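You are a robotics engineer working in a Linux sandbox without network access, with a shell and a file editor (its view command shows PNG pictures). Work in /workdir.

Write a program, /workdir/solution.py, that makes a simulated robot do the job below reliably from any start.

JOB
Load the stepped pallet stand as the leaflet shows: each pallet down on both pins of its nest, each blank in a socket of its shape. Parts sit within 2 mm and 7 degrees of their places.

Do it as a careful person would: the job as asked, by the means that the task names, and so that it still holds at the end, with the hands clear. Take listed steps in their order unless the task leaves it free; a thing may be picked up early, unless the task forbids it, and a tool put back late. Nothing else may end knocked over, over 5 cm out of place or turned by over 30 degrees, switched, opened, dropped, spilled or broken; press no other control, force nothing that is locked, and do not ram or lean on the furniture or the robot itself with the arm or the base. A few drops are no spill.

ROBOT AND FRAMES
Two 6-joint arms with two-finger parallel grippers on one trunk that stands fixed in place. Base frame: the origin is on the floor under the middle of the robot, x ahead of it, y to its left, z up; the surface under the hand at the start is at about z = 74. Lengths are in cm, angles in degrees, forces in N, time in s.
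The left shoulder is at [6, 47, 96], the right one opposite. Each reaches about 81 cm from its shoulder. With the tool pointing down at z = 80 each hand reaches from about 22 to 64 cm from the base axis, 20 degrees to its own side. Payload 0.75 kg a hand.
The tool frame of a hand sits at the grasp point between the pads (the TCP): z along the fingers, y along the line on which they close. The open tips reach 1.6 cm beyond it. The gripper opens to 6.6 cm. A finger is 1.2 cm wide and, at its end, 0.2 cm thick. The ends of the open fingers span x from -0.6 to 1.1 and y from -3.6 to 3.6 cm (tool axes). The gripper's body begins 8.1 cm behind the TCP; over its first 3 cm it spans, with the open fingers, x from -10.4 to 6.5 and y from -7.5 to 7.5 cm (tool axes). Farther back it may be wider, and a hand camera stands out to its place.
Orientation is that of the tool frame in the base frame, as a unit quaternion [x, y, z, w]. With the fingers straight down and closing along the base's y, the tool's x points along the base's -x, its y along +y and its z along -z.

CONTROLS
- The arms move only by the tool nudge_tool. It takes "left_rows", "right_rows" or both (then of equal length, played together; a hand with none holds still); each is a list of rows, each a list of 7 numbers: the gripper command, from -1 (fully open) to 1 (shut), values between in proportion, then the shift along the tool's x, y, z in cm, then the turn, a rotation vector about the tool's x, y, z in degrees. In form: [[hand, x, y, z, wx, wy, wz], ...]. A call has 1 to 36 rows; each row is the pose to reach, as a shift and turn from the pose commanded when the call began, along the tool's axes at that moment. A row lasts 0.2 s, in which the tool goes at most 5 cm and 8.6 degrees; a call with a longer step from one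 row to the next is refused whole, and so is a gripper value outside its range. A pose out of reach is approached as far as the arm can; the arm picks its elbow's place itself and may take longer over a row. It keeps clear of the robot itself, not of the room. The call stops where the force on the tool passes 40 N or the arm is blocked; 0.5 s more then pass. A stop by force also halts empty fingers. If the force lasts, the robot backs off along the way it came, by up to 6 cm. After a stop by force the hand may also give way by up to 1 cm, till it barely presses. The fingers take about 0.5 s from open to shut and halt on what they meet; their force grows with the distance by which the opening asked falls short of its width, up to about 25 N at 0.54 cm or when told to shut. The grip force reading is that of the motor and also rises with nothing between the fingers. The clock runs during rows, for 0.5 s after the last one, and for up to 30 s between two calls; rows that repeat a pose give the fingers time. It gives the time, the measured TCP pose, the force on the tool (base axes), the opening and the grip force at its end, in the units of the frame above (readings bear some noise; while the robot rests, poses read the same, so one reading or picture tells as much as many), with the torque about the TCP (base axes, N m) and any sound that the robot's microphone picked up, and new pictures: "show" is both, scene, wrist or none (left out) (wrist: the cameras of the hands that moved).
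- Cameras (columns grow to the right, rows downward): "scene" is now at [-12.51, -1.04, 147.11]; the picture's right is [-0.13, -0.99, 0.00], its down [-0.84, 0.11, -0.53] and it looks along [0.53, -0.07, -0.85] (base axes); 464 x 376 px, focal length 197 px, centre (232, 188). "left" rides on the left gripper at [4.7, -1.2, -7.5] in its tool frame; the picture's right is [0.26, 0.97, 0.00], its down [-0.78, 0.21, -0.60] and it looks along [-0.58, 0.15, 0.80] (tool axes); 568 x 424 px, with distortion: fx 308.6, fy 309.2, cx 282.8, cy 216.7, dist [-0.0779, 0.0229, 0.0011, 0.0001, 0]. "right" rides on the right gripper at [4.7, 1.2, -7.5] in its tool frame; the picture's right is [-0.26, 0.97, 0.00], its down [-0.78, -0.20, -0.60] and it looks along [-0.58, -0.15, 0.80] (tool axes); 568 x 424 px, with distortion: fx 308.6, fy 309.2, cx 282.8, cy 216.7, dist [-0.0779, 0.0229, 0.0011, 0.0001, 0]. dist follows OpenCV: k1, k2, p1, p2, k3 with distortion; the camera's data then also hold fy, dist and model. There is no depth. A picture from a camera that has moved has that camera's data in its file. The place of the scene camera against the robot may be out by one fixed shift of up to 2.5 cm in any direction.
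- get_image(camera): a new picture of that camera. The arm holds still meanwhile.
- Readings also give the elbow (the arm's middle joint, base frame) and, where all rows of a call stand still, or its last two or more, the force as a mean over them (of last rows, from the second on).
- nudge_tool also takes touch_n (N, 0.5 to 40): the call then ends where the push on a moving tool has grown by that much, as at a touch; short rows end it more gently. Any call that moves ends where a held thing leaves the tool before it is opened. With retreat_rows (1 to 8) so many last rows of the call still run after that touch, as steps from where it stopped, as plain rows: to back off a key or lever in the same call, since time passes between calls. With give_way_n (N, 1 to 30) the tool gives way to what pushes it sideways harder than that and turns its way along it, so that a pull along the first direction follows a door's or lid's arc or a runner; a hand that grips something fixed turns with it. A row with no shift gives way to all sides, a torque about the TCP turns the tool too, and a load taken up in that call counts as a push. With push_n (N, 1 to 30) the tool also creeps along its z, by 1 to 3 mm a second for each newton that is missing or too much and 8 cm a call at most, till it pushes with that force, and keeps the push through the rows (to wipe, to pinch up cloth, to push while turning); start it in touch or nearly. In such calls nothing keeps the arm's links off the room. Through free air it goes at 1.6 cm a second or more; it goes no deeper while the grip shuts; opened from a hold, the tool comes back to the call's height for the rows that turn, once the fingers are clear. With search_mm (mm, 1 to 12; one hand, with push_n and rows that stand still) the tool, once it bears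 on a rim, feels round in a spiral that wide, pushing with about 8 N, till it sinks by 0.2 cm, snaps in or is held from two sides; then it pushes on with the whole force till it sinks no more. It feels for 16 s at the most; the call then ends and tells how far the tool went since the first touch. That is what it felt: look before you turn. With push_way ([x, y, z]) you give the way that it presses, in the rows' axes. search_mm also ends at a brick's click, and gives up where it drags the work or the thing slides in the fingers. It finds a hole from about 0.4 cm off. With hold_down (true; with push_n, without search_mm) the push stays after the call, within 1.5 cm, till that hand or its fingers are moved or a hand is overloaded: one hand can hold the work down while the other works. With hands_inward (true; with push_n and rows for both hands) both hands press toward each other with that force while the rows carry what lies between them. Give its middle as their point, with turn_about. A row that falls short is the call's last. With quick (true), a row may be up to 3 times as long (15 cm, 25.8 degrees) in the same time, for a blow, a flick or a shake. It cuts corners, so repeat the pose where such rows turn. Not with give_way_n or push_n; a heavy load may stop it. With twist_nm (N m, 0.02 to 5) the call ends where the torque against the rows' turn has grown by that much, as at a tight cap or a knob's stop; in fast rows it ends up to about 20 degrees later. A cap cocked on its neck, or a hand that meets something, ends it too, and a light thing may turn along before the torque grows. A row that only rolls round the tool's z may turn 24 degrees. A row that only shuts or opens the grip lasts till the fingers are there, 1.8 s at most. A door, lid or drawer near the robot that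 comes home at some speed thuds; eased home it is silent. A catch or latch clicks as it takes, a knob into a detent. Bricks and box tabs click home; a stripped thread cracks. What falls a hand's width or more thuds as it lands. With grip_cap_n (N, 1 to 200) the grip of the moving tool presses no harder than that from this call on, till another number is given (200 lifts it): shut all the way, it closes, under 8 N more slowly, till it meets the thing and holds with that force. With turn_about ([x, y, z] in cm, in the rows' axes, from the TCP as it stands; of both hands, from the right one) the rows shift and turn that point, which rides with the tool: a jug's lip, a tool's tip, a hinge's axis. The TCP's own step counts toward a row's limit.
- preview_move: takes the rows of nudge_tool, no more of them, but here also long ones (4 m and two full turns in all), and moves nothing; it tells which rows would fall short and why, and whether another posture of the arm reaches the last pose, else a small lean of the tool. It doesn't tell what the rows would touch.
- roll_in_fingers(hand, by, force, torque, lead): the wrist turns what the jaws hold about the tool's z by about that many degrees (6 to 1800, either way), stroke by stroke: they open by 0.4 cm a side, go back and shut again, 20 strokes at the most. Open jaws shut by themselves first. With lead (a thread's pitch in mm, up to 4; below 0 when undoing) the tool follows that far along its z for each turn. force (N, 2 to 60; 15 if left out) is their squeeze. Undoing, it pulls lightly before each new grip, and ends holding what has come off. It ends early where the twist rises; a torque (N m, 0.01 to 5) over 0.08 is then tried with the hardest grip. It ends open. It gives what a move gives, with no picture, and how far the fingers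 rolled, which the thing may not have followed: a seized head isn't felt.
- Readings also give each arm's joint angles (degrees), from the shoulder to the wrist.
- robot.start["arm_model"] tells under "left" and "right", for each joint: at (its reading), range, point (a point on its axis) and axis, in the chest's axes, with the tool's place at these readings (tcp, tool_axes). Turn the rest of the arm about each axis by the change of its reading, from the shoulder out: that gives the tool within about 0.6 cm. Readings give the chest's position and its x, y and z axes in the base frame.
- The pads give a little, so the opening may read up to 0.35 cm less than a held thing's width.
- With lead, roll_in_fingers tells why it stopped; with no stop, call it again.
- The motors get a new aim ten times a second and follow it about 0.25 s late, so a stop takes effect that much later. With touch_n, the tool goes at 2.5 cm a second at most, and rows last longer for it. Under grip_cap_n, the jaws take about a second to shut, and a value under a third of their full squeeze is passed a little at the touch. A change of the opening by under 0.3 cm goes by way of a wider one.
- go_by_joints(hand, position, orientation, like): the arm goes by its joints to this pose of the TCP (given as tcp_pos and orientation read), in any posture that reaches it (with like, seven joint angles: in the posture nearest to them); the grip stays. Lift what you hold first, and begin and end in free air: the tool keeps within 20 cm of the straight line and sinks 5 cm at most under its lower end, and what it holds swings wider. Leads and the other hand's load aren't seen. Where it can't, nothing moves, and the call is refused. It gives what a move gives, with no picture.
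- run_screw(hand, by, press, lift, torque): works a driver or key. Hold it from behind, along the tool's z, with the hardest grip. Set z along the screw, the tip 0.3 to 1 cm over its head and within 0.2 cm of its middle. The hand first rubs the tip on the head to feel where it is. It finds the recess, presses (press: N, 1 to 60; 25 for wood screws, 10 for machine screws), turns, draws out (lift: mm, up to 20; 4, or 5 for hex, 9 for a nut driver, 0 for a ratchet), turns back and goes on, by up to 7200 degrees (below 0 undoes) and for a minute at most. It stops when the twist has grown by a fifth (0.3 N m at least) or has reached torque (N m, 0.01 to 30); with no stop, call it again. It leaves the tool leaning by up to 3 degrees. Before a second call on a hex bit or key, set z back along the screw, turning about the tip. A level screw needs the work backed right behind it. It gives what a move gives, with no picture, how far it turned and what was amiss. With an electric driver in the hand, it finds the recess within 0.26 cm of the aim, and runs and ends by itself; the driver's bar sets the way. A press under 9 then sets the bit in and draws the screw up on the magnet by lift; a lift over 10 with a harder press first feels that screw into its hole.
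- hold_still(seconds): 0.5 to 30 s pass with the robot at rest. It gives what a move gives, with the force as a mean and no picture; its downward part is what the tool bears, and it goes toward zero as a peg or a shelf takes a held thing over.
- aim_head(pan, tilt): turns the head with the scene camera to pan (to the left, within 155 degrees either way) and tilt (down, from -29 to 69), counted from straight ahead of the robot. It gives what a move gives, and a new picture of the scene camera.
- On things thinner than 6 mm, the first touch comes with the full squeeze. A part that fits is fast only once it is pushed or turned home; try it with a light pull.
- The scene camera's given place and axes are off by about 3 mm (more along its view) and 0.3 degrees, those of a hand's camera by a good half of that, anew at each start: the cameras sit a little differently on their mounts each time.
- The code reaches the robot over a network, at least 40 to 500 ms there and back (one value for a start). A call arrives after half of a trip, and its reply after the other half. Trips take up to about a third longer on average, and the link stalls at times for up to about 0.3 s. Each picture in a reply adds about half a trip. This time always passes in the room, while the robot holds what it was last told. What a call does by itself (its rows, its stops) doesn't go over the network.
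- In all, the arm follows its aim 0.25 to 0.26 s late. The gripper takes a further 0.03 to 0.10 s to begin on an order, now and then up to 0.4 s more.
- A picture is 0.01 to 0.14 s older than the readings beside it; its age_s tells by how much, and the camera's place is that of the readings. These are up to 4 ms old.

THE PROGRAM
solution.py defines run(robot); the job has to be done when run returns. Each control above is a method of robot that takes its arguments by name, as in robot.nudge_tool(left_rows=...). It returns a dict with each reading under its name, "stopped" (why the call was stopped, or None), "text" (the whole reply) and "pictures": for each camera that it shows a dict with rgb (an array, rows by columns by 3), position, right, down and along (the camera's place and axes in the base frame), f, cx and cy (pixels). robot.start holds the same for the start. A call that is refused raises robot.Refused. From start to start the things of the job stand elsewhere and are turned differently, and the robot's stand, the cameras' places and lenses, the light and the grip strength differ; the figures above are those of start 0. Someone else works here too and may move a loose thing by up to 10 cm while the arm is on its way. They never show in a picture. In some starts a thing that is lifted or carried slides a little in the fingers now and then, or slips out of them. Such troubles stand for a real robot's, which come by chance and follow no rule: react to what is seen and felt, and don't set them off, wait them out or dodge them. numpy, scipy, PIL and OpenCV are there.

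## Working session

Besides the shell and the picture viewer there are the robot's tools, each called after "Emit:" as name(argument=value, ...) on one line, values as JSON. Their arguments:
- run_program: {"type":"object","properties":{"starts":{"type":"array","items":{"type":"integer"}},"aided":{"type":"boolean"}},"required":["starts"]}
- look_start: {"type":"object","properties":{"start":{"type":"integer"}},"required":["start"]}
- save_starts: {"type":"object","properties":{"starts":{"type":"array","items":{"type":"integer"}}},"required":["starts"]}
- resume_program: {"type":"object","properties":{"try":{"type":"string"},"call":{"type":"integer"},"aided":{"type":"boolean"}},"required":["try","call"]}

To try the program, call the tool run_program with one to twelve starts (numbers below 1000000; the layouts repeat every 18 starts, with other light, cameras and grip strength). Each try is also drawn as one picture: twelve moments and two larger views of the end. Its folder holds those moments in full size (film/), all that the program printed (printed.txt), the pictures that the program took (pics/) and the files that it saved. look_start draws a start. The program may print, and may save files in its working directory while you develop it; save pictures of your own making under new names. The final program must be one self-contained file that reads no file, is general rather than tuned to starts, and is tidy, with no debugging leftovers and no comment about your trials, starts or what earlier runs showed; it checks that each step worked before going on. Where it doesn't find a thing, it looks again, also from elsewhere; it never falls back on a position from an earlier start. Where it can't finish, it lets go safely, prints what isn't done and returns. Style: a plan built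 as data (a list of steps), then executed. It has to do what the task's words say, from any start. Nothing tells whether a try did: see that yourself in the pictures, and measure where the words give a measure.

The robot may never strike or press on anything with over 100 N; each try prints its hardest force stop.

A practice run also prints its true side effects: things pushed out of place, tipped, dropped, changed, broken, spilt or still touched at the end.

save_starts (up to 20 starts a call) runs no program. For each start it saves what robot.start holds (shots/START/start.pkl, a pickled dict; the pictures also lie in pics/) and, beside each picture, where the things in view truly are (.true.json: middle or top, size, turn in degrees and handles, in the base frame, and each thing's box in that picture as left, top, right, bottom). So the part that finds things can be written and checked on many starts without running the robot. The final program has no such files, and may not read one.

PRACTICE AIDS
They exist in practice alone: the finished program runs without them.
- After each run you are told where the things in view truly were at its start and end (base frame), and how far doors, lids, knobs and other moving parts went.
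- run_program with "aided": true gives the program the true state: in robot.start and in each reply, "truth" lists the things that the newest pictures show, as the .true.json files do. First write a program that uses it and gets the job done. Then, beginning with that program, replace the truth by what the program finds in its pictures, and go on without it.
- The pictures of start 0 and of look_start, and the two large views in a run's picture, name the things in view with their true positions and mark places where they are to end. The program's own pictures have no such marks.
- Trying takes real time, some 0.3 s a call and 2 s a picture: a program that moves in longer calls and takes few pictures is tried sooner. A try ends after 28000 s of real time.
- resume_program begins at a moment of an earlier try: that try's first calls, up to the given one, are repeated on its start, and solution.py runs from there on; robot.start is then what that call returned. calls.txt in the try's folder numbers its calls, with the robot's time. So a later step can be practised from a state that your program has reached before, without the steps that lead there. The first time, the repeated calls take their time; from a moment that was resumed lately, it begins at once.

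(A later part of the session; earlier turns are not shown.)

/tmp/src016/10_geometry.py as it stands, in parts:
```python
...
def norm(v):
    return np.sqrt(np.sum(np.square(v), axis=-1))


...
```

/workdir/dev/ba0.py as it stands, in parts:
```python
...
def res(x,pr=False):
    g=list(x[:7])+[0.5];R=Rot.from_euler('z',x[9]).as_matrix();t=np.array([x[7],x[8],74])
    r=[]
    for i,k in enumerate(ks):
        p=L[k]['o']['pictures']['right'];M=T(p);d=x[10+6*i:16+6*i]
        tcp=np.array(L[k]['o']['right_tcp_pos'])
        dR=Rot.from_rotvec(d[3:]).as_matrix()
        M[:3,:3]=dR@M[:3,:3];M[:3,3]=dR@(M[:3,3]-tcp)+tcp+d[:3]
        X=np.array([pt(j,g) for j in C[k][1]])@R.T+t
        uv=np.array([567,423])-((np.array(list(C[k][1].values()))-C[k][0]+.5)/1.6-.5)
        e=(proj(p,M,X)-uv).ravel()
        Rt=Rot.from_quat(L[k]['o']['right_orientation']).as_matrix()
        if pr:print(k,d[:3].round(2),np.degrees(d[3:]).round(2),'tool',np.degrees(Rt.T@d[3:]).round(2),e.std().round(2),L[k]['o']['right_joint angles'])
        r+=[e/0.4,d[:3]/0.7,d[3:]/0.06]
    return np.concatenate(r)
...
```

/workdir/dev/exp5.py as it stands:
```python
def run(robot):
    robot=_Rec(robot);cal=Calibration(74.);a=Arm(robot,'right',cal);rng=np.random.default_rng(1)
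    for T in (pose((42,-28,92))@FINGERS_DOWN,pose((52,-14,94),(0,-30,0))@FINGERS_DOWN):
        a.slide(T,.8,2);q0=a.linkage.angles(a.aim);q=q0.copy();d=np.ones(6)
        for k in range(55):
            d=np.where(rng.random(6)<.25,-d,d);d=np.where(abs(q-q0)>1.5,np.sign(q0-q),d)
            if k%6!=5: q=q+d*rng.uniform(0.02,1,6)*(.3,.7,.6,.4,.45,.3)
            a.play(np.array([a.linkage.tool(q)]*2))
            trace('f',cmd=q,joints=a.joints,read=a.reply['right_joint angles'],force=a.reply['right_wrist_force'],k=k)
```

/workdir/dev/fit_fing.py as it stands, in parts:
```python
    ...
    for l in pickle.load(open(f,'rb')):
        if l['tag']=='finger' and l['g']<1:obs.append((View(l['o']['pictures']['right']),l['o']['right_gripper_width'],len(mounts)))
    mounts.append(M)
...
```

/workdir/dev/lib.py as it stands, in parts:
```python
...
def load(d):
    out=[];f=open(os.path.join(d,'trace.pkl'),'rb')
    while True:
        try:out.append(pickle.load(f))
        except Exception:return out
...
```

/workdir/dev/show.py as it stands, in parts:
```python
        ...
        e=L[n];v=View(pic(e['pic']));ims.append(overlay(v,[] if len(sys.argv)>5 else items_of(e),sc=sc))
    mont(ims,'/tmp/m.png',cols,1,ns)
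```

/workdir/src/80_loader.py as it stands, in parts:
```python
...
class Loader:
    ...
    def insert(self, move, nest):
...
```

Emit:
run_program(starts=[18,22,23,26,30,31,34,35,29,33], aided=true)

```text
start 18: the program ran to its end; ended at 1057 s after 576 calls; force stops 0; side effects: none; picture: runs/017_start18/film.png
truly, at the start (base frame, cm): blue pallet middle [28.8, -2.8, 75.2], turned -103.0 degrees; red pallet middle [26.7, -13.5, 75.2], turned -78.0 degrees; green pallet middle [30.7, 10.7, 75.2], turned -89.0 degrees; hexagon steel blank middle [57.4, -74.6, 75.7], turned 29.0 degrees; green pallet middle [42.5, 16.5, 75.2], turned -153.0 degrees; hexagon steel blank middle [41.2, -66.5, 76.1], turned -78.0 degrees; blue pallet middle [43.0, 2.3, 75.2], turned -72.0 degrees; small aluminium block middle [39.8, -86.0, 75.7], turned 153.0 degrees; red pallet middle [44.0, -12.0, 75.2], turned 144.0 degrees; round brass blank middle [61.6, -43.8, 75.7], turned 109.0 degrees; red pallet middle [65.3, -30.2, 75.2], turned -15.0 degrees; round brass blank middle [30.1, -84.6, 75.7], turned 149.0 degrees; green pallet middle [53.2, 7.2, 75.2], turned -107.0 degrees; hexagon steel blank middle [25.0, -48.6, 75.7], turned 175.0 degrees; blue pallet middle [60.1, -6.2, 75.2], turned 153.0 degrees; small aluminium block middle [66.7, -45.2, 75.7], turned 105.0 degrees
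truly, at the end (base frame, cm): blue pallet middle [50.7, -45.0, 84.8], turned 91.0 degrees; small aluminium block middle [42.6, -35.0, 83.5], turned 90.0 degrees; red pallet middle [50.7, -25.0, 84.8], turned -90.0 degrees; round brass blank middle [42.5, -45.0, 83.5], turned 25.0 degrees; green pallet middle [50.7, -35.0, 84.8], turned -90.0 degrees; hexagon steel blank middle [50.7, -35.0, 86.5], turned 89.0 degrees; green pallet middle [42.5, -25.0, 81.8], turned -90.0 degrees; hexagon steel blank middle [34.3, -45.0, 80.5], turned 90.0 degrees; blue pallet middle [42.5, -35.0, 81.8], turned 90.0 degrees; small aluminium block middle [34.4, -25.0, 80.5], turned 90.0 degrees; red pallet middle [42.5, -45.0, 81.8], turned 90.0 degrees; round brass blank middle [34.3, -35.0, 80.5], turned 109.0 degrees; red pallet middle [34.3, -35.0, 78.8], turned -90.0 degrees; round brass blank middle [50.8, -25.0, 86.5], turned 152.0 degrees; green pallet middle [34.3, -45.0, 78.8], turned 90.0 degrees; hexagon steel blank middle [42.5, -25.0, 83.5], turned 151.0 degrees
The stand is loaded.

start 22: the program ran to its end; ended at 1426 s after 708 calls; force stops 1, the hardest at 41 N; side effects: none; picture: runs/017_start22/film.png
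truly, at the start (base frame, cm): blue pallet middle [29.0, 21.7, 75.2], turned -28.0 degrees; small aluminium block middle [42.4, -76.8, 75.7], turned -146.0 degrees; red pallet middle [22.2, -11.7, 75.2], turned -77.0 degrees; round brass blank middle [42.4, -68.9, 76.1], turned 138.0 degrees; green pallet middle [24.6, 0.9, 75.2], turned -174.0 degrees; hexagon steel blank middle [32.9, -49.2, 75.7], turned -138.0 degrees; green pallet middle [39.7, 12.0, 75.2], turned 59.0 degrees; hexagon steel blank middle [33.6, -82.7, 75.7], turned -47.0 degrees; blue pallet middle [37.6, -3.0, 75.2], turned 123.0 degrees; small aluminium block middle [38.5, -61.2, 76.1], turned 158.0 degrees; red pallet middle [35.8, -11.2, 75.2], turned 83.0 degrees; round brass blank middle [55.2, -40.1, 75.7], turned 106.0 degrees; red pallet middle [54.6, -10.9, 75.2], turned 137.0 degrees; round brass blank middle [36.1, -55.5, 76.1], turned -12.0 degrees; green pallet middle [50.4, 14.7, 75.2], turned 165.0 degrees; hexagon steel blank middle [57.2, -49.8, 75.7], turned -158.0 degrees
truly, at the end (base frame, cm): blue pallet middle [37.5, -30.0, 81.8], turned -90.0 degrees; small aluminium block middle [29.4, -20.0, 80.5], turned 90.0 degrees; red pallet middle [45.7, -20.0, 84.8], turned -90.0 degrees; round brass blank middle [45.7, -20.0, 86.5], turned 141.0 degrees; green pallet middle [45.7, -30.0, 84.8], turned 90.0 degrees; hexagon steel blank middle [29.3, -40.0, 80.5], turned -90.0 degrees; green pallet middle [29.3, -40.0, 78.8], turned -90.0 degrees; hexagon steel blank middle [37.5, -20.0, 83.5], turned -90.0 degrees; blue pallet middle [45.7, -40.0, 84.8], turned 90.0 degrees; small aluminium block middle [37.5, -30.0, 83.5], turned 90.0 degrees; red pallet middle [29.3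, -30.0, 78.8], turned 90.0 degrees; round brass blank middle [37.4, -40.0, 83.5], turned 112.0 degrees; red pallet middle [37.5, -40.0, 81.8], turned 90.0 degrees; round brass blank middle [29.3, -29.9, 80.5], turned -143.0 degrees; green pallet middle [37.5, -20.0, 81.8], turned 90.0 degrees; hexagon steel blank middle [45.7, -30.0, 86.5], turned 150.0 degrees
The stand is loaded.

start 23: the program ran to its end; ended at 2352 s after 1093 calls; force stops 1, the hardest at 40 N; side effects: none; picture: runs/017_start23/film.png
truly, at the start (base frame, cm): blue pallet middle [26.2, 0.2, 75.2], turned -5.0 degrees; small aluminium block middle [45.0, -65.2, 76.1], turned -25.0 degrees; red pallet middle [29.3, -10.1, 75.2], turned -85.0 degrees; round brass blank middle [58.9, -60.1, 75.7], turned -48.0 degrees; green pallet middle [47.6, 16.2, 75.2], turned 142.0 degrees; green pallet middle [35.6, 0.9, 75.2], turned -52.0 degrees; hexagon steel blank middle [47.6, -56.2, 76.1], turned -104.0 degrees; blue pallet middle [40.0, -10.0, 75.2], turned -109.0 degrees; small aluminium block middle [49.3, -86.8, 75.7], turned -88.0 degrees; red pallet middle [61.3, -23.1, 75.2], turned -150.0 degrees; round brass blank middle [60.0, -66.2, 75.7], turned 63.0 degrees; red pallet middle [60.5, -12.5, 75.2], turned 92.0 degrees; round brass blank middle [67.4, -68.2, 75.7], turned 120.0 degrees; green pallet middle [51.7, -0.9, 75.2], turned 6.0 degrees; hexagon steel blank middle [47.9, -71.1, 76.1], turned 176.0 degrees; blue pallet middle [48.2, -16.2, 75.2], turned 180.0 degrees
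truly, at the end (base frame, cm): blue pallet middle [42.5, -35.0, 81.8], turned -90.0 degrees; small aluminium block middle [50.7, -45.0, 86.5], turned -90.0 degrees; red pallet middle [50.7, -25.0, 84.8], turned -90.0 degrees; round brass blank middle [34.3, -35.1, 80.5], turned -117.0 degrees; green pallet middle [34.3, -45.0, 78.8], turned 90.0 degrees; hexagon steel blank middle [42.5, -25.0, 83.5], turned 151.0 degrees; green pallet middle [50.7, -35.0, 84.8], turned 90.0 degrees; hexagon steel blank middle [34.3, -45.0, 80.5], turned -90.0 degrees; blue pallet middle [50.7, -45.0, 84.8], turned 90.0 degrees; small aluminium block middle [34.4, -25.0, 80.5], turned -90.0 degrees; red pallet middle [34.3, -35.0, 78.8], turned 90.0 degrees; round brass blank middle [50.7, -25.0, 86.5], turned 64.0 degrees; red pallet middle [42.5, -45.0, 81.8], turned 90.0 degrees; round brass blank middle [42.5, -44.9, 83.5], turned -25.0 degrees; green pallet middle [42.5, -25.0, 81.8], turned -90.0 degrees; hexagon steel blank middle [50.7, -35.0, 86.5], turned 149.0 degrees
The stand is loaded.

start 26: the program ran to its end; ended at 2061 s after 854 calls; force stops 0; side effects: nr pallet blue1 on the floor; picture: runs/017_start26/film.png
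truly, at the start (base frame, cm): blue pallet middle [30.7, -5.3, 75.2], turned -81.0 degrees; small aluminium block middle [57.9, -66.9, 75.7], turned -140.0 degrees; red pallet middle [28.5, -14.9, 75.2], turned -96.0 degrees; round brass blank middle [51.1, -65.3, 76.1], turned -134.0 degrees; green pallet middle [26.9, 2.9, 75.2], turned -113.0 degrees; hexagon steel blank middle [33.1, -68.7, 76.1], turned 115.0 degrees; green pallet middle [46.3, 13.3, 75.2], turned -177.0 degrees; hexagon steel blank middle [62.7, -37.6, 75.7], turned 65.0 degrees; blue pallet middle [46.7, -5.1, 75.2], turned -108.0 degrees; small aluminium block middle [31.2, -76.4, 76.1], turned 68.0 degrees; red pallet middle [38.4, -14.9, 75.2], turned -19.0 degrees; round brass blank middle [28.9, -67.6, 76.1], turned 145.0 degrees; red pallet middle [58.4, -13.4, 75.2], turned 52.0 degrees; round brass blank middle [42.1, -75.7, 76.1], turned -17.0 degrees; green pallet middle [55.9, 3.8, 75.2], turned 88.0 degrees; hexagon steel blank middle [47.2, -86.1, 75.7], turned -24.0 degrees
truly, at the end (base frame, cm): small aluminium block middle [50.7, -45.0, 86.5], turned 90.0 degrees; red pallet middle [50.7, -25.0, 84.8], turned -90.0 degrees; round brass blank middle [42.5, -45.0, 83.5], turned -134.0 degrees; green pallet middle [50.7, -35.0, 84.8], turned 90.0 degrees; hexagon steel blank middle [50.7, -35.0, 86.5], turned 92.0 degrees; green pallet middle [42.5, -25.0, 81.8], turned 90.0 degrees; hexagon steel blank middle [42.5, -25.0, 83.5], turned 30.0 degrees; blue pallet middle [42.5, -35.0, 81.8], turned 90.0 degrees; small aluminium block middle [42.5, -35.0, 83.5], turned -90.0 degrees; red pallet middle [34.3, -35.0, 78.8], turned -90.0 degrees; round brass blank middle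 [34.3, -35.0, 80.5], turned 150.0 degrees; red pallet middle [42.5, -45.0, 81.8], turned 90.0 degrees; round brass blank middle [50.6, -25.0, 86.5], turned -44.0 degrees; green pallet middle [34.3, -45.0, 78.8], turned 91.0 degrees; hexagon steel blank middle [34.3, -45.0, 80.5], turned -30.0 degrees; blue pallet middle [50.7, -45.0, 84.8], turned 90.0 degrees
The stand is loaded.

start 30: the program ran to its end; ended at 1045 s after 550 calls; force stops 0; side effects: none; picture: runs/017_start30/film.png
truly, at the start (base frame, cm): blue pallet middle [40.1, 24.1, 75.2], turned -153.0 degrees; small aluminium block middle [31.6, -71.1, 76.1], turned 2.0 degrees; red pallet middle [53.2, -5.4, 75.2], turned 86.0 degrees; round brass blank middle [59.4, -37.8, 75.7], turned -158.0 degrees; green pallet middle [31.1, 3.9, 75.2], turned -164.0 degrees; hexagon steel blank middle [31.1, -61.8, 76.1], turned 62.0 degrees; green pallet middle [40.2, 3.6, 75.2], turned -131.0 degrees; hexagon steel blank middle [35.7, -67.4, 76.1], turned 8.0 degrees; blue pallet middle [21.9, -2.3, 75.2], turned -149.0 degrees; small aluminium block middle [55.0, -50.8, 75.7], turned 27.0 degrees; red pallet middle [38.8, -8.9, 75.2], turned -134.0 degrees; round brass blank middle [42.5, -51.4, 76.1], turned -69.0 degrees; red pallet middle [57.8, -17.7, 75.2], turned 12.0 degrees; round brass blank middle [61.2, -52.7, 75.7], turned -112.0 degrees; green pallet middle [56.2, 13.9, 75.2], turned 176.0 degrees; hexagon steel blank middle [33.9, -79.8, 75.7], turned 124.0 degrees
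truly, at the end (base frame, cm): blue pallet middle [37.5, -30.0, 81.8], turned 90.0 degrees; small aluminium block middle [31.6, -71.1, 76.1], turned 2.0 degrees; red pallet middle [37.5, -40.0, 81.8], turned -90.0 degrees; round brass blank middle [45.7, -20.0, 86.5], turned -161.0 degrees; green pallet middle [45.7, -30.0, 84.8], turned 90.0 degrees; hexagon steel blank middle [37.5, -19.9, 83.5], turned 30.0 degrees; green pallet middle [37.5, -20.0, 81.8], turned 90.0 degrees; hexagon steel blank middle [45.7, -30.0, 86.5], turned -30.0 degrees; blue pallet middle [45.7, -40.0, 84.8], turned 90.0 degrees; small aluminium block middle [45.6, -40.0, 86.5], turned 90.0 degrees; red pallet middle [45.7, -20.0, 84.8], turned 90.0 degrees; round brass blank middle [29.3, -30.1, 80.5], turned 46.0 degrees; red pallet middle [29.3, -30.0, 78.8], turned 90.0 degrees; round brass blank middle [37.6, -40.0, 83.5], turned -112.0 degrees; green pallet middle [29.3, -40.0, 78.8], turned 90.0 degrees; hexagon steel blank middle [29.2, -40.0, 80.5], turned 90.0 degrees
The stand is loaded.

start 31: the program ran to its end; ended at 5403 s after 2040 calls; force stops 0; side effects: none; picture: runs/017_start31/film.png
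truly, at the start (base frame, cm): blue pallet middle [22.7, 1.0, 75.2], turned -111.0 degrees; small aluminium block middle [30.8, -70.9, 76.1], turned -99.0 degrees; red pallet middle [25.1, -9.9, 75.2], turned -92.0 degrees; round brass blank middle [37.3, -71.0, 76.1], turned 64.0 degrees; green pallet middle [42.5, 4.9, 75.2], turned 88.0 degrees; hexagon steel blank middle [59.3, -39.9, 75.7], turned 114.0 degrees; green pallet middle [36.7, 16.0, 75.2], turned -66.0 degrees; hexagon steel blank middle [31.7, -84.2, 75.7], turned -146.0 degrees; blue pallet middle [31.0, 1.3, 75.2], turned -1.0 degrees; small aluminium block middle [52.4, -32.3, 75.7], turned -78.0 degrees; red pallet middle [39.8, -5.6, 75.2], turned -77.0 degrees; round brass blank middle [42.5, -78.7, 75.7], turned -57.0 degrees; red pallet middle [55.5, -18.0, 75.2], turned -15.0 degrees; round brass blank middle [33.3, -49.0, 75.7], turned -101.0 degrees; green pallet middle [50.5, 13.6, 75.2], turned 13.0 degrees; hexagon steel blank middle [42.2, -63.9, 76.1], turned 102.0 degrees
truly, at the end (base frame, cm): blue pallet middle [45.7, -40.0, 84.8], turned 90.0 degrees; small aluminium block middle [37.5, -30.0, 83.5], turned 90.0 degrees; red pallet middle [37.5, -40.0, 81.8], turned 90.0 degrees; round brass blank middle [37.5, -40.0, 83.5], turned 64.0 degrees; green pallet middle [45.7, -30.0, 84.8], turned -90.0 degrees; hexagon steel blank middle [29.3, -40.0, 80.5], turned 150.0 degrees; green pallet middle [29.3, -40.0, 78.8], turned -90.0 degrees; hexagon steel blank middle [45.7, -30.0, 86.5], turned -150.0 degrees; blue pallet middle [37.5, -30.0, 81.8], turned -90.0 degrees; red pallet middle [45.7, -20.0, 84.8], turned -90.0 degrees; round brass blank middle [45.7, -20.0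, 86.5], turned -42.0 degrees; red pallet middle [29.3, -30.0, 78.8], turned -90.0 degrees; round brass blank middle [29.3, -30.0, 80.5], turned -1.0 degrees; green pallet middle [37.5, -20.0, 81.8], turned -90.0 degrees; hexagon steel blank middle [37.5, -20.0, 83.5], turned 90.0 degrees; blue pallet middle [29.3, -20.0, 78.8], turned 91.0 degrees
The stand is loaded.

start 34: the program ran to its end; ended at 1407 s after 732 calls; force stops 0; side effects: none; picture: runs/017_start34/film.png
truly, at the start (base frame, cm): blue pallet middle [26.3, -0.5, 75.2], turned -80.0 degrees; small aluminium block middle [25.9, -60.9, 76.1], turned -142.0 degrees; red pallet middle [36.1, -9.3, 75.2], turned 81.0 degrees; round brass blank middle [46.4, -71.2, 76.1], turned 54.0 degrees; green pallet middle [48.3, -7.9, 75.2], turned -18.0 degrees; hexagon steel blank middle [53.7, -40.6, 75.7], turned 12.0 degrees; green pallet middle [24.9, 9.0, 75.2], turned 48.0 degrees; hexagon steel blank middle [22.6, -76.6, 75.7], turned 94.0 degrees; blue pallet middle [37.0, -0.2, 75.2], turned -61.0 degrees; small aluminium block middle [42.8, -48.9, 75.7], turned -43.0 degrees; red pallet middle [53.0, 1.4, 75.2], turned -109.0 degrees; round brass blank middle [58.9, -40.7, 75.7], turned 26.0 degrees; red pallet middle [58.1, -22.3, 75.2], turned 86.0 degrees; round brass blank middle [35.7, -68.5, 76.1], turned 93.0 degrees; green pallet middle [49.3, 14.8, 75.2], turned -172.0 degrees; hexagon steel blank middle [58.5, -49.4, 75.7], turned 34.0 degrees
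truly, at the end (base frame, cm): blue pallet middle [45.7, -40.0, 84.8], turned 90.0 degrees; small aluminium block middle [37.5, -30.0, 83.5], turned 90.0 degrees; red pallet middle [37.5, -40.0, 81.8], turned 90.0 degrees; round brass blank middle [37.5, -40.0, 83.5], turned -62.0 degrees; green pallet middle [45.7, -30.0, 84.8], turned -90.0 degrees; hexagon steel blank middle [29.2, -40.0, 80.5], turned -150.0 degrees; green pallet middle [37.5, -20.0, 81.8], turned -90.0 degrees; hexagon steel blank middle [37.6, -20.0, 83.5], turned 150.0 degrees; blue pallet middle [37.5, -30.0, 81.8], turned -90.0 degrees; small aluminium block middle [29.3, -20.0, 80.5], turned -90.0 degrees; red pallet middle [29.3, -30.0, 78.8], turned 90.0 degrees; round brass blank middle [29.3, -30.0, 80.5], turned -63.0 degrees; red pallet middle [45.7, -20.0, 84.8], turned 90.0 degrees; round brass blank middle [45.7, -20.0, 86.5], turned 91.0 degrees; green pallet middle [29.3, -40.0, 78.8], turned -90.0 degrees; hexagon steel blank middle [45.6, -30.0, 86.5], turned 30.0 degrees
The stand is loaded.

start 35: the program ran to its end; ended at 1234 s after 605 calls; force stops 0; side effects: none; picture: runs/017_start35/film.png
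truly, at the start (base frame, cm): blue pallet middle [54.2, -1.6, 75.2], turned 4.0 degrees; small aluminium block middle [44.2, -60.2, 76.1], turned 179.0 degrees; red pallet middle [31.4, -9.8, 75.2], turned -67.0 degrees; round brass blank middle [63.0, -73.1, 75.7], turned 31.0 degrees; green pallet middle [30.9, 10.9, 75.2], turned -88.0 degrees; hexagon steel blank middle [49.3, -79.3, 75.7], turned 127.0 degrees; green pallet middle [45.4, 7.7, 75.2], turned -95.0 degrees; hexagon steel blank middle [37.4, -55.5, 76.1], turned 134.0 degrees; blue pallet middle [40.0, 0.6, 75.2], turned -83.0 degrees; small aluminium block middle [38.0, -78.0, 75.7], turned 161.0 degrees; red pallet middle [44.0, -10.0, 75.2], turned -83.0 degrees; round brass blank middle [64.0, -58.1, 75.7], turned -32.0 degrees; red pallet middle [51.2, 20.3, 75.2], turned 156.0 degrees; round brass blank middle [65.2, -52.1, 75.7], turned -14.0 degrees; green pallet middle [56.4, 10.5, 75.2], turned 87.0 degrees; hexagon steel blank middle [29.9, -42.8, 75.7], turned 29.0 degrees
truly, at the end (base frame, cm): blue pallet middle [39.3, -20.0, 78.8], turned -90.0 degrees; small aluminium block middle [47.6, -30.0, 83.5], turned 90.0 degrees; red pallet middle [55.7, -20.0, 84.8], turned -90.0 degrees; round brass blank middle [39.4, -30.0, 80.5], turned 32.0 degrees; green pallet middle [55.7, -30.0, 84.8], turned -90.0 degrees; hexagon steel blank middle [47.5, -20.0, 83.5], turned 90.0 degrees; green pallet middle [47.5, -20.0, 81.8], turned 90.0 degrees; hexagon steel blank middle [55.8, -30.0, 86.5], turned 90.0 degrees; blue pallet middle [55.7, -40.0, 84.8], turned 90.0 degrees; small aluminium block middle [55.7, -40.0, 86.5], turned 90.0 degrees; red pallet middle [47.5, -40.0,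 81.8], turned 90.0 degrees; round brass blank middle [55.7, -20.0, 86.5], turned 11.0 degrees; red pallet middle [39.3, -30.0, 78.8], turned 90.0 degrees; round brass blank middle [47.6, -40.0, 83.5], turned 0.0 degrees; green pallet middle [39.3, -40.0, 78.8], turned -90.0 degrees; hexagon steel blank middle [39.4, -40.0, 80.5], turned 90.0 degrees
The stand is loaded.

start 29: the program ran to its end; ended at 2580 s after 990 calls; force stops 0; side effects: none; picture: runs/017_start29/film.png
truly, at the start (base frame, cm): blue pallet middle [52.0, -4.8, 75.2], turned -64.0 degrees; small aluminium block middle [62.8, -56.9, 75.7], turned 104.0 degrees; red pallet middle [36.7, -9.4, 75.2], turned -62.0 degrees; green pallet middle [46.6, 13.1, 75.2], turned 97.0 degrees; hexagon steel blank middle [35.3, -60.1, 76.1], turned 23.0 degrees; green pallet middle [61.5, 17.8, 75.2], turned 121.0 degrees; blue pallet middle [45.7, 3.8, 75.2], turned -92.0 degrees; small aluminium block middle [56.3, -69.8, 76.1], turned 42.0 degrees; red pallet middle [63.5, -4.0, 75.2], turned 65.0 degrees; round brass blank middle [53.3, -80.0, 75.7], turned -93.0 degrees; red pallet middle [67.6, -39.0, 75.2], turned 76.0 degrees; round brass blank middle [30.5, -39.6, 75.7], turned -82.0 degrees; green pallet middle [61.6, 6.3, 75.2], turned 7.0 degrees; blue pallet middle [36.1, 9.8, 75.2], turned 167.0 degrees
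truly, at the end (base frame, cm): blue pallet middle [55.7, -40.0, 84.8], turned -90.0 degrees; small aluminium block middle [47.5, -30.0, 83.5], turned 89.0 degrees; red pallet middle [39.3, -30.0, 78.8], turned -90.0 degrees; round brass blank middle [47.5, -40.0, 83.5], turned -144.0 degrees; green pallet middle [55.7, -30.0, 84.8], turned -90.0 degrees; hexagon steel blank middle [55.7, -30.0, 86.5], turned -30.0 degrees; green pallet middle [43.1, -12.3, 75.2], turned -91.0 degrees; hexagon steel blank middle [47.5, -20.0, 83.5], turned -90.0 degrees; blue pallet middle [39.3, -20.0, 78.8], turned -90.0 degrees; small aluminium block middle [39.4, -20.0, 80.5], turned -90.0 degrees; red pallet middle [47.5, -40.0, 81.8], turned 90.0 degrees; round brass blank middle [55.8, -20.0, 86.5], turned -93.0 degrees; red pallet middle [55.7, -20.0, 84.8], turned -90.0 degrees; round brass blank middle [39.3, -30.0, 80.5], turned -33.0 degrees; green pallet middle [47.5, -20.0, 81.8], turned 90.0 degrees; hexagon steel blank middle [54.4, -47.6, 75.7], turned -81.0 degrees
The stand is loaded.

start 33: the program ran to its end; ended at 1803 s after 786 calls; force stops 0; side effects: none; picture: runs/017_start33/film.png
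truly, at the start (base frame, cm): blue pallet middle [25.6, 18.2, 75.2], turned -98.0 degrees; small aluminium block middle [64.6, -22.5, 75.7], turned 64.0 degrees; red pallet middle [26.0, 6.8, 75.2], turned -80.0 degrees; round brass blank middle [42.4, -55.5, 76.1], turned 87.0 degrees; green pallet middle [40.5, 5.6, 75.2], turned -14.0 degrees; hexagon steel blank middle [44.9, -47.4, 76.1], turned -33.0 degrees; green pallet middle [33.0, 26.9, 75.2], turned -108.0 degrees; hexagon steel blank middle [24.8, -39.0, 76.1], turned 161.0 degrees; blue pallet middle [47.8, 15.9, 75.2], turned -80.0 degrees; small aluminium block middle [62.6, -30.6, 75.7], turned 150.0 degrees; red pallet middle [35.4, 35.6, 75.2], turned -73.0 degrees; round brass blank middle [43.4, -62.2, 75.7], turned -97.0 degrees; red pallet middle [51.0, 7.5, 75.2], turned 91.0 degrees; round brass blank middle [60.6, -47.3, 75.7], turned -124.0 degrees; green pallet middle [61.8, 7.2, 75.2], turned 129.0 degrees; hexagon steel blank middle [52.9, -54.1, 75.7], turned -23.0 degrees
truly, at the end (base frame, cm): blue pallet middle [42.5, -15.0, 81.8], turned 90.0 degrees; red pallet middle [50.7, -5.0, 84.8], turned 90.0 degrees; round brass blank middle [34.3, -14.9, 80.5], turned 85.0 degrees; green pallet middle [50.7, -15.0, 84.8], turned -90.0 degrees; hexagon steel blank middle [50.7, -15.0, 86.5], turned -30.0 degrees; green pallet middle [42.5, -5.0, 81.8], turned -90.0 degrees; hexagon steel blank middle [34.3, -25.0, 80.5], turned 150.0 degrees; blue pallet middle [50.7, -25.0, 84.8], turned -90.0 degrees; small aluminium block middle [42.4, -15.0, 83.5], turned 90.0 degrees; red pallet middle [42.5, -25.0, 81.8], turned 90.0 degrees; round brass blank middle [42.5, -25.0, 83.5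], turned -93.0 degrees; red pallet middle [34.3, -15.0, 78.8], turned 90.0 degrees; round brass blank middle [50.7, -5.0, 86.5], turned -141.0 degrees; green pallet middle [34.3, -25.0, 78.8], turned 90.0 degrees; hexagon steel blank middle [42.4, -5.0, 83.5], turned -30.0 degrees; blue pallet middle [34.3, -5.0, 78.8], turned -90.0 degrees
The stand is loaded.
```

```bash
cd /workdir; for d in $(ls -d runs/017_start* | sort -V); do echo "== $d inj $(grep -c INJECTED $d/out.txt)"; grep -E "TROUBLE|FAILED|DOUBTED \[\(" $d/out.txt | grep -vE "fingers are empty|given up" | cut -d' ' -f1,3- | cut -c1-110 | uniq -c -f1 | head -14; done
```

```text
== runs/017_start18 inj 5
      1 38 TROUBLE the part is not where it was 
== runs/017_start22 inj 4
      1 367 TROUBLE the right arm stopped (stopped in row 7 (right hand): the force on the tool passed its limit at 41
== runs/017_start23 inj 14
      1 74 TROUBLE the part is not where it was 
      1 105 TROUBLE the right arm stopped (stopped in row 1 (right hand): the held thing left the tool; the commanded 
      1 255 TROUBLE the right arm stopped (stopped in row 5 (right hand): the force on the tool passed its limit at 40
== runs/017_start26 inj 3
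      2 524 TROUBLE no blue pallet can be taken 
      1 769 TROUBLE the fingers did not close on the part 
== runs/017_start29 inj 12
      1 471 TROUBLE injected, still held 
      2 541 TROUBLE no green pallet can be taken 
== runs/017_start30 inj 8
      2 361 TROUBLE no blue pallet can be taken 
== runs/017_start31 inj 9
      2 627 TROUBLE the part is not where it was 
      2 1134 TROUBLE the right arm stopped (out of reach) 
      1 1597 TROUBLE no aluminium block can be taken 
      1 1705 TROUBLE the right arm stopped (out of reach) 
      1 2034 TROUBLE no aluminium block can be taken 
== runs/017_start33 inj 3
      1 118 TROUBLE the fingers met something 
      2 779 TROUBLE no aluminium block can be taken 
== runs/017_start34 inj 9
      1 63 TROUBLE the part is not where it was 
      1 727 DOUBTED [('aluminium', (2, 2))]
== runs/017_start35 inj 4
      1 67 TROUBLE the right arm stopped (stopped in row 8 (right hand): the held thing left the tool; the commanded p
```

```bash
cd /workdir; s(){ echo "== $1"; awk -v a=$2 -v b=$3 '$1>=a && $1<=b' runs/017_start$1/out.txt | grep -vE " look |given up" | cut -d' ' -f1,3- | cut -c1-135; }; s 22 348 369; s 23 238 257; s 29 455 480
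```

```text
== 22
349   shut 4.54 [-0.12 -0.05  0.04 -0.21  0.2  -0.33]
351   hold 0.21 397 [ 0.09  0.02  0.15 -0.44  1.12 -0.86] 4.10
351   slid? 0.21 0.37 [ -0.06  -0.09   0.4   -1.05 -10.19  -1.42]
351 PUT True [ 29.25 -20.52  77.57] cost 0.30 opening 6.40 lean 0.00
353   hold 0.24 398 [ 0.1  -0.02  0.21  0.06 -1.19 -0.55] 4.10
353   SLID 0.24 0.39 [ 0.31 -0.08  0.3  -0.61  6.57 -1.21]
353   sight [-0.41  0.23 -3.2 ] [ 0.44  7.06 -1.29] [0.4, 1.0, 3.6]
355   hold 0.27 390 [-0.03 -0.03  0.14  0.48  0.17 -1.19] 4.09
355   SLID 0.27 0.39 [ -0.33   0.     0.08  -0.8  -19.45  -0.34]
355   sight [ 0.   -0.04 -2.33] [ -0.27 -18.85  -0.09] [-6.1, -5.3, 0.5]
357   hold 0.32 377 [ 0.04  0.01 -0.02 -0.09  0.16  0.45] 4.09
357   slid? 0.32 0.55 [-0.26 -0.02  1.14  1.46 -0.46  1.75]
357   sight [ 0.07  0.02 -1.96] [ 0.59  0.12 -0.21] [7.0, 6.8, -3.1]
359   hold 0.33 380 [-0.   -0.    0.04 -0.18 -0.3   0.11] 4.09
359   slid? 0.33 0.37 [ 0.27 -0.08  0.24  0.14 19.02 -0.46]
359   sight [ 0.09  0.01 -1.88] [ 0.65 -0.16 -0.51] [3.2, 3.9, -0.6]
361   hold 0.35 377 [ 0.03  0.02 -0.05  0.1  -0.12  0.83] 4.09
361   slid? 0.35 0.56 [-0.28 -0.01  1.15  1.29 -0.49  1.6 ]
361   sight [ 0.06  0.03 -1.95] [0.09 0.32 0.2 ] [1.3, -0.4, 4.1]
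363   hold 0.31 384 [-0.04 -0.    0.05  0.03 -0.1  -0.32] 4.09
363   slid? 0.31 0.36 [-0.1  -0.05  0.12  1.23 -1.84  0.75]
363   sight [ 0.02  0.01 -1.59] [ 0.17  0.45 -0.88] [-0.3, -2.4, 6.6]
364   entered 0.21
365   WIGGLED 0.34
366   WIGGLED 0.42
367 TROUBLE the right arm stopped (stopped in row 7 (right hand): the force on the tool passed its limit at 41 N (the readings are from
== 23
238   hold 0.64 338 [-0.01 -0.01  0.16  0.28 -0.49  0.02] 4.54
238   sight [-0.03  0.06 -1.87] [ 0.28  0.64 -0.23] [0.8, -0.3, 4.0]
240   hold 0.63 339 [-0.01 -0.01  0.16  0.27 -0.51  0.02] 4.54
240   sight [ 0.01  0.03 -1.81] [0.06 0.77 0.42] [2.0, -0.4, 3.9]
241   entered 0.71
242   down -0.07
243   hold 0.60 297 [-0.04 -0.01  0.13  0.36 -0.58 -0.07] 4.54
243   sight [-0.09 -0.04 -0.02] [0.08 1.04 0.01] [0.0, 0.3, 8.3]
246   seated red (1, 2) [ 0.07  0.03  0.01  0.13 -0.72  0.22] 0.07 0.65 355 0.97
246 STEP seat the pallet of nest B-2
246 PICK blue (1, 1) right [ 48.82 -16.24  75.48] cost 10.85 slop 0 width 4.60 opening 6.40 lean 9.89
248   hover [-0.01  0.01 -0.31  0.2  -0.08 -0.09] 1.95 0.95
250   close [-0.02  0.04  0.05  0.14  0.13 -0.07] 0.68 430
252   shut 4.53 [-0.04 -0.02  0.14 -0.25 -0.29  0.01]
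254   hold 0.59 368 [ 0.11 -0.01  0.04  0.11 -0.22  0.24] 4.53
254 PUT True [ 43.14 -35.03  80.57] cost 0.40 opening 6.40 lean 10.00
255 TROUBLE the right arm stopped (stopped in row 5 (right hand): the force on the tool passed its limit at 40 N (the readings are from
== 29
455   hold 0.70 365 [ 0.05 -0.    0.04  0.38  0.12  0.47] 4.55
456   lowered 0.42
459 PICK green (1, 0) right [36.58 -3.57 75.34] cost 10.71 slop 0 width 4.60 opening 6.40 lean 0.88
462   hover [ 0.08  0.02 -0.06 -0.76  0.61  0.12] 2.45 0.97
464   close [ 0.    0.02  0.02  0.04 -0.05 -0.03] 0.69 451
466   shut 4.53 [-0.11  0.16  0.09 -0.02  0.24 -0.23]
468   hold 0.70 407 [-0.08  0.07  0.08 -0.53 -0.04  0.05] 4.53
468 PUT True [ 47.52 -20.03  80.6 ] cost 0.30 opening 6.40 lean 0.00
470 INJECTED green [ 47.86 -20.04  86.31]
471 TROUBLE injected, still held 
474   hold 0.20 266 [-0.04 -0.01  0.06  0.03 -0.04 -0.19] 1.14
474   slid? 0.20 0.30 [ 0.39 -0.05 -1.09 -0.06  2.9  -0.37]
474 PUT False [37. -5. 74.] cost 0.30 opening 6.40 lean 0.00
475 INJECTED green [40.49 -7.76 82.9 ]
476 TROUBLE the right arm stopped (its fingers are empty) 
477 LOST green [37.08 -4.77 79.78]
480 PICK green (1, 0) left [61.49  6.49 75.33] cost 26.65 slop 0 width 3.36 opening 5.16 lean 30.41
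```

```bash
cd /workdir; export OMP_NUM_THREADS=1 OPENBLAS_NUM_THREADS=1; s(){ echo "== $1"; awk -v a=$2 -v b=$3 '$1>=a && $1<=b' runs/017_start$1/out.txt | grep -vE " look |given up" | cut -d' ' -f1,3- | cut -c1-135; }; s 22 340 348; s 23 256 263; python3 dev/show.py 017_start22 347,351,357,363 4 0.66; cp /tmp/m.png /tmp/m1.png; python3 dev/show.py 017_start23 250,254,258,260 4 0.66; python3 - <<'E'
import sys;sys.path.insert(0,'dev')
from lib import *
cv2.imwrite('/tmp/m.png',np.vstack([cv2.imread('/tmp/m1.png'),cv2.imread('/tmp/m.png')]))
for d,ns in(('22',(347,349,350,351,353,357,363,367)),('23',(254,255,256,257,258))):
  for k,e in load('runs/017_start'+d):
    if k=='call' and e['n'] in ns:
        r=e['reply'];t=min([t for t in r.get('truth') or [] if t['name'][:4]=='blue'],key=lambda t:norm(np.subtract(t['centre'],r.get('right_tcp_pos',p if 'p' in dir() else 0))),default=None);p=r.get('right_tcp_pos',p if 'p' in dir() else 0)
        print(d,e['n'],e['name'],r.get('right_tcp_pos'),r.get('right_gripper_width'),r.get('right_finger_force'),r.get('right_wrist_force'),t and (t['centre'],t['yaw'],t['tilt']),(r['stopped'] or '')[:330])
E
```

```text
== 22
341 PICK blue (0, 0) right [30.61 -0.14 75.13] cost 10.70 slop 0 width 4.60 opening 6.40 lean 0.49
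345   hover [-0.24  0.11  0.36  1.09  0.2   0.36] 2.41 0.99
347   close [-0.    0.01  0.01  0.01  0.1   0.03] 0.64 464
== 23
258   hold 0.18 405 [-0.01 -0.03  0.37 -0.18  0.22  0.52] 4.53
258   SLID 0.18 0.65 [ 0.58  0.   -0.08 -0.12 34.48  0.28]
258 PUT False [42.5  -9.   73.95] cost 2.26 opening 6.40 lean 44.23
259 INJECTED blue [ 47.19 -15.84  89.15]
260 TROUBLE the right arm stopped (its fingers are empty) 
261 LOST blue [ 47.39 -14.29  86.67]
22 347 get_image None None None None ([30.5, 0.3, 75.2], 135.0, 0) 
22 349 nudge_tool [30.55, 0.63, 76.5] 4.54 33.4 [-2.3, -4.3, 3.2] ([30.6, 0.3, 75.2], 135.0, 0) 
22 350 nudge_tool [30.37, 0.43, 78.26] 4.1 33.2 [1.6, 2.7, -7.4] ([30.3, 0.1, 75.3], 137.0, 0) 
22 351 get_image None None None None ([30.3, 0.1, 75.3], 137.0, 0) 
22 353 get_image None None None None ([29.4, -20.2, 80.5], -89.0, 1) 
22 357 get_image None None None None ([29.2, -20.0, 79.3], -91.0, 5) 
22 363 get_image None None None None ([29.3, -20.0, 79.0], -90.0, 3) 
22 367 nudge_tool [28.44, -20.4, 80.59] 4.11 32.5 [0.6, 0.8, 2.8] ([29.3, -20.0, 78.8], -90.0, 0) stopped in row 7 (right hand): the force on the tool passed its limit at 41 N (the readings are from after the stop); the commanded pose is now the measured one
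23 254 get_image None None None None ([26.2, 0.2, 75.2], -5.0, 0) 
23 255 nudge_tool [47.43, -16.94, 81.28] 4.53 32.8 [3.5, 2.1, 1.0] ([47.2, -16.6, 80.2], 180.0, 33) stopped in row 5 (right hand): the force on the tool passed its limit at 40 N (the readings are from after the stop); the commanded pose is now the measured one
23 256 nudge_tool [47.42, -16.95, 81.26] 4.53 33.0 [3.0, 2.6, 2.4] ([47.2, -16.6, 80.2], 180.0, 33) 
23 257 nudge_tool [47.22, -17.01, 84.79] 4.53 33.4 [2.7, 1.8, -8.8] ([47.0, -16.7, 83.7], 180.0, 33) 
23 258 get_image None None None None ([26.2, 0.2, 75.2], -5.0, 0) 
```

View /tmp/m.png

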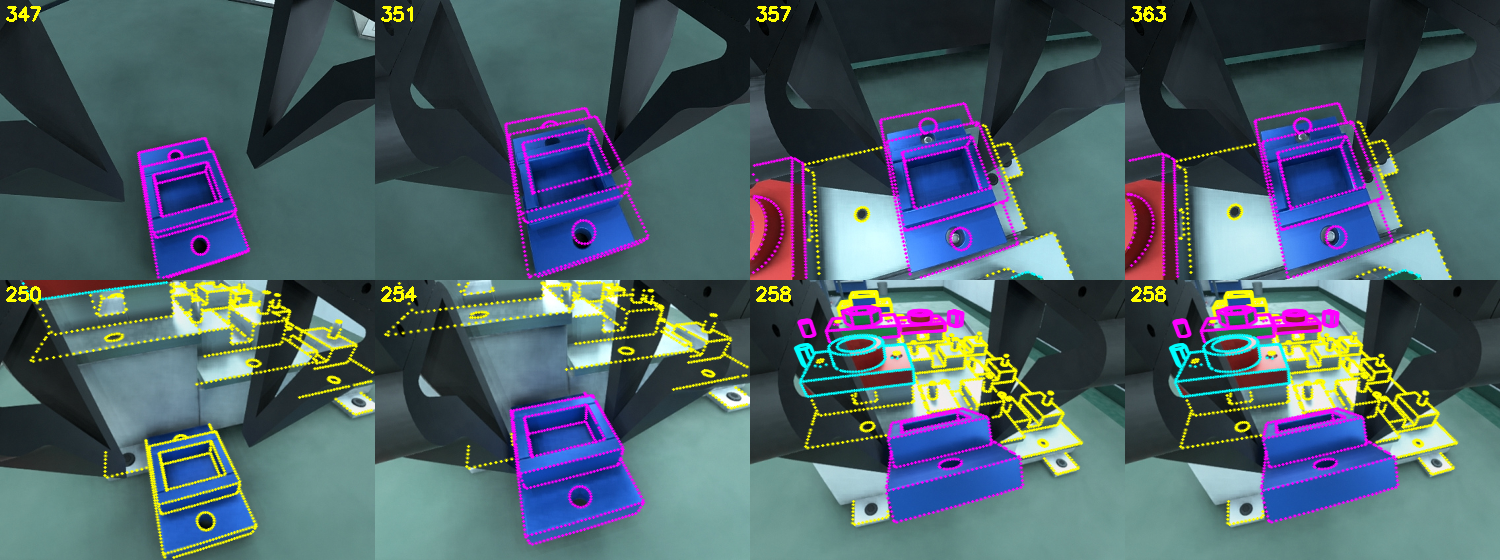

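```bash
cd /workdir; export OMP_NUM_THREADS=1 OPENBLAS_NUM_THREADS=1; s(){ echo "== $1"; awk -v a=$2 -v b=$3 '$1>=a && $1<=b' runs/017_start$1/out.txt | grep -E "INJ|LOST|PICK|TROUBLE" | grep -vE "given up|are empty" | cut -d' ' -f1,3- | cut -c1-110 | tail -$4; }; s 26 0 700 6; s 29 470 550 8; s 30 300 370 6; s 31 380 1140 14; s 33 400 790 6; python3 - <<'E'
import glob
for f in sorted(glob.glob('runs/017_*/out.txt')):
    L=open(f).read().splitlines()
    print(f[9:16],[l.split()[0] for i,l in enumerate(L) if 'are empty' in l and 'INJ' not in L[i-1]],end=' ')
E
```

```text
== 26
630 PICK aluminium (2, 2) right [ 57.79 -67.46  75.48] cost 10.32 slop 0 width 2.20 opening 4.00 lean 0.42
652 PICK steel (2, 1) right [ 32.87 -68.8   76.56] cost 10.34 slop 0 width 2.20 opening 4.00 lean 1.08
680 PICK brass (2, 0) right [ 42.   -76.27  75.96] cost 10.30 slop 0 width 2.50 opening 4.30 lean 0.53
690 INJECTED brass [ 51.52 -26.87  99.27]
692 LOST brass [ 50.77 -25.53  92.39]
695 PICK brass (2, 0) right [ 50.94 -29.15  83.42] cost 10.81 slop 0 width 2.50 opening 4.30 lean 10.08
== 29
506 INJECTED green [39.9  -4.87 81.43]
508 LOST green [ 43.81 -11.01  83.59]
515 PICK green (1, 0) right [37.34 -3.07 74.99] cost 19.23 slop 0 width 3.36 opening 5.16 lean 1.41
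538 LOST green [ 43.11 -12.32  75.27]
541 TROUBLE no green pallet can be taken 
541 LOST green [ 43.1  -12.28  75.25]
543 TROUBLE no green pallet can be taken 
543 PICK red (0, 1) right [ 37.21 -26.14  78.67] cost 11.10 slop 0 width 4.60 opening 6.40 lean 17.31
== 30
339 PICK red (0, 1) right [ 57.81 -18.11  75.32] cost 14.94 slop 0 width 4.60 opening 6.40 lean 10.22
359 LOST blue [ 21.28 -32.54  75.34]
361 TROUBLE no blue pallet can be taken 
361 LOST blue [ 21.11 -32.47  75.38]
363 TROUBLE no blue pallet can be taken 
363 PICK aluminium (2, 2) right [ 54.96 -51.    75.54] cost 10.32 slop 0 width 3.00 opening 4.80 lean 0.34
== 31
917 INJECTED brass [ 34.05 -44.96  89.55]
919 LOST brass [ 32.76 -37.53  86.68]
952 PICK brass (0, 1) right [ 26.49 -49.3   75.27] cost 29.67 slop 0 width 3.40 opening 5.20 lean 10.05
966 PICK brass (0, 1) right [ 39.64 -65.69  75.89] cost 14.54 slop 0 width 2.50 opening 4.30 lean 44.64
977 INJECTED brass [ 32.82 -33.75  93.91]
979 LOST brass [ 30.4  -30.74  93.52]
1018 PICK brass (0, 1) right [ 29.16 -34.21  76.9 ] cost 29.97 slop 0 width 3.40 opening 5.20 lean 10.02
1028 INJECTED brass [33.64 -3.57 80.94]
1030 LOST brass [34.27 -3.88 79.2 ]
1041 PICK brass (0, 1) right [34.4  -4.   74.91] cost 25.16 slop 0 width 2.50 opening 4.30 lean 0.46
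1056 PICK brass (0, 1) right [34.07 -3.75 75.01] cost 14.73 slop 0 width 2.50 opening 4.30 lean 44.92
1131 PICK aluminium (0, 0) right [ 19.58 -26.95  75.71] cost 14.64 slop 8 width 3.00 opening 5.04 lean 19.50
1134 TROUBLE the right arm stopped (out of reach) 
1135 LOST aluminium [ 18.75 -26.43  75.63]
== 33
772 INJECTED aluminium [ 56.96 -14.71  95.42]
774 LOST aluminium [50.43 -9.34 92.23]
777 LOST aluminium [ 57.43 -15.09  75.25]
779 TROUBLE no aluminium block can be taken 
779 LOST aluminium [ 57.38 -15.18  75.48]
781 TROUBLE no aluminium block can be taken 
start18 [] start22 [] start23 ['104', '204', '643', '839'] start26 [] start29 [] start30 [] start31 [] start33 [] start34 [] start35 [] 
```

```bash
cd /workdir; export OMP_NUM_THREADS=1 OPENBLAS_NUM_THREADS=1; s(){ echo "== $1"; awk -v a=$2 -v b=$3 '$1>=a && $1<=b' runs/017_start$1/out.txt | grep -E "$5" | grep -vE "given up" | cut -d' ' -f1,3- | cut -c1-110 | tail -$4; }; s 26 0 530 5 "blue"; s 30 0 358 4 blue; s 31 380 900 12 "INJ|LOST|PICK al|where"; s 23 0 1000 100 "shut|are empty|PICK|INJ" | grep -B2 -E "^(104|204|643|839) TROUBLE"; python3 dev/show.py 017_start29 541 1 0.66; cp /tmp/m.png /tmp/m1.png; python3 dev/show.py 017_start30 361 1 0.66; cp /tmp/m.png /tmp/m2.png;python3 dev/show.py 017_start31 1131 1 0.66; cp /tmp/m.png /tmp/m3.png;python3 dev/show.py 017_start33 779 1 0.66; python3 - <<'E'
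import cv2,numpy as np
cv2.imwrite('/tmp/m.png',np.hstack([cv2.imread(f'/tmp/m{k}.png') for k in(1,2,3,'')]))
E
```

```text
== 26
188 INJECTED blue [ 43.7  -32.65  93.62]
190 LOST blue [ 42.87 -34.78  92.1 ]
318 PICK blue (1, 1) right [47.18 -5.54 75.3 ] cost 11.15 slop 0 width 4.60 opening 6.40 lean 9.88
339   seated blue (1, 1) [ 0.01 -0.01  0.02  0.2  -0.21 -0.12] 0.02 0.73 435 0.97
524 TROUBLE no blue pallet can be taken 
== 30
227 INJECTED blue [ 38.6  -24.44  92.56]
229 LOST blue [ 37.27 -30.04  90.15]
234 PICK blue (1, 1) right [ 36.28 -24.02  81.25] cost 17.03 slop 0 width 4.60 opening 6.40 lean 19.06
263   seated blue (1, 1) [-0.03 -0.    0.03  0.18 -0.3   0.18] 0.02 0.76 449 0.98
== 31
609 PICK aluminium (1, 1) right [ 34.83 -66.19  76.24] cost 10.31 slop 0 width 2.20 opening 4.00 lean 0.18
618 INJECTED aluminium [ 39.8  -58.28  87.59]
620 LOST aluminium [ 40.37 -54.89  86.13]
625 PICK aluminium (1, 1) right [ 33.4  -49.14  76.66] cost 13.83 slop 0 width 3.00 opening 4.80 lean 0.58
627 TROUBLE the part is not where it was 
628 LOST aluminium [ 33.4  -49.14  76.66]
698 PICK aluminium (1, 1) right [ 33.59 -48.66  76.56] cost 14.97 slop 0 width 2.20 opening 4.00 lean 0.79
700 TROUBLE the part is not where it was 
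701 LOST aluminium [ 33.59 -48.66  76.56]
816 PICK aluminium (1, 1) right [ 39.49 -61.71  75.63] cost 18.93 slop 0 width 3.00 opening 4.80 lean 44.93
847 INJECTED steel [ 49.47 -26.66  92.97]
849 LOST steel [ 43.15 -22.02  92.73]
195 PICK red (1, 2) right [ 38.53 -67.99  75.7 ] cost 10.72 slop 0 width 4.60 opening 6.40 lean 0.59
201   shut 4.53 [ 0.19 -0.01  0.11  0.08 -0.33 -0.35]
204 TROUBLE the right arm stopped (its fingers are empty) 
--
634 PICK brass (1, 2) right [ 67.52 -28.33  75.67] cost 11.84 slop 0 width 2.50 opening 4.30 lean 19.56
640   shut 2.40 [ 0.03 -0.06  0.19  0.05 -0.07 -0.13]
643 TROUBLE the right arm stopped (its fingers are empty) 
--
830 PICK brass (1, 2) right [ 42.62 -58.98  75.26] cost 14.62 slop 0 width 2.50 opening 4.30 lean 45.61
836   shut 2.40 [-0.19  0.09  0.03  0.05  0.61  0.3 ]
839 TROUBLE the right arm stopped (its fingers are empty) 
```

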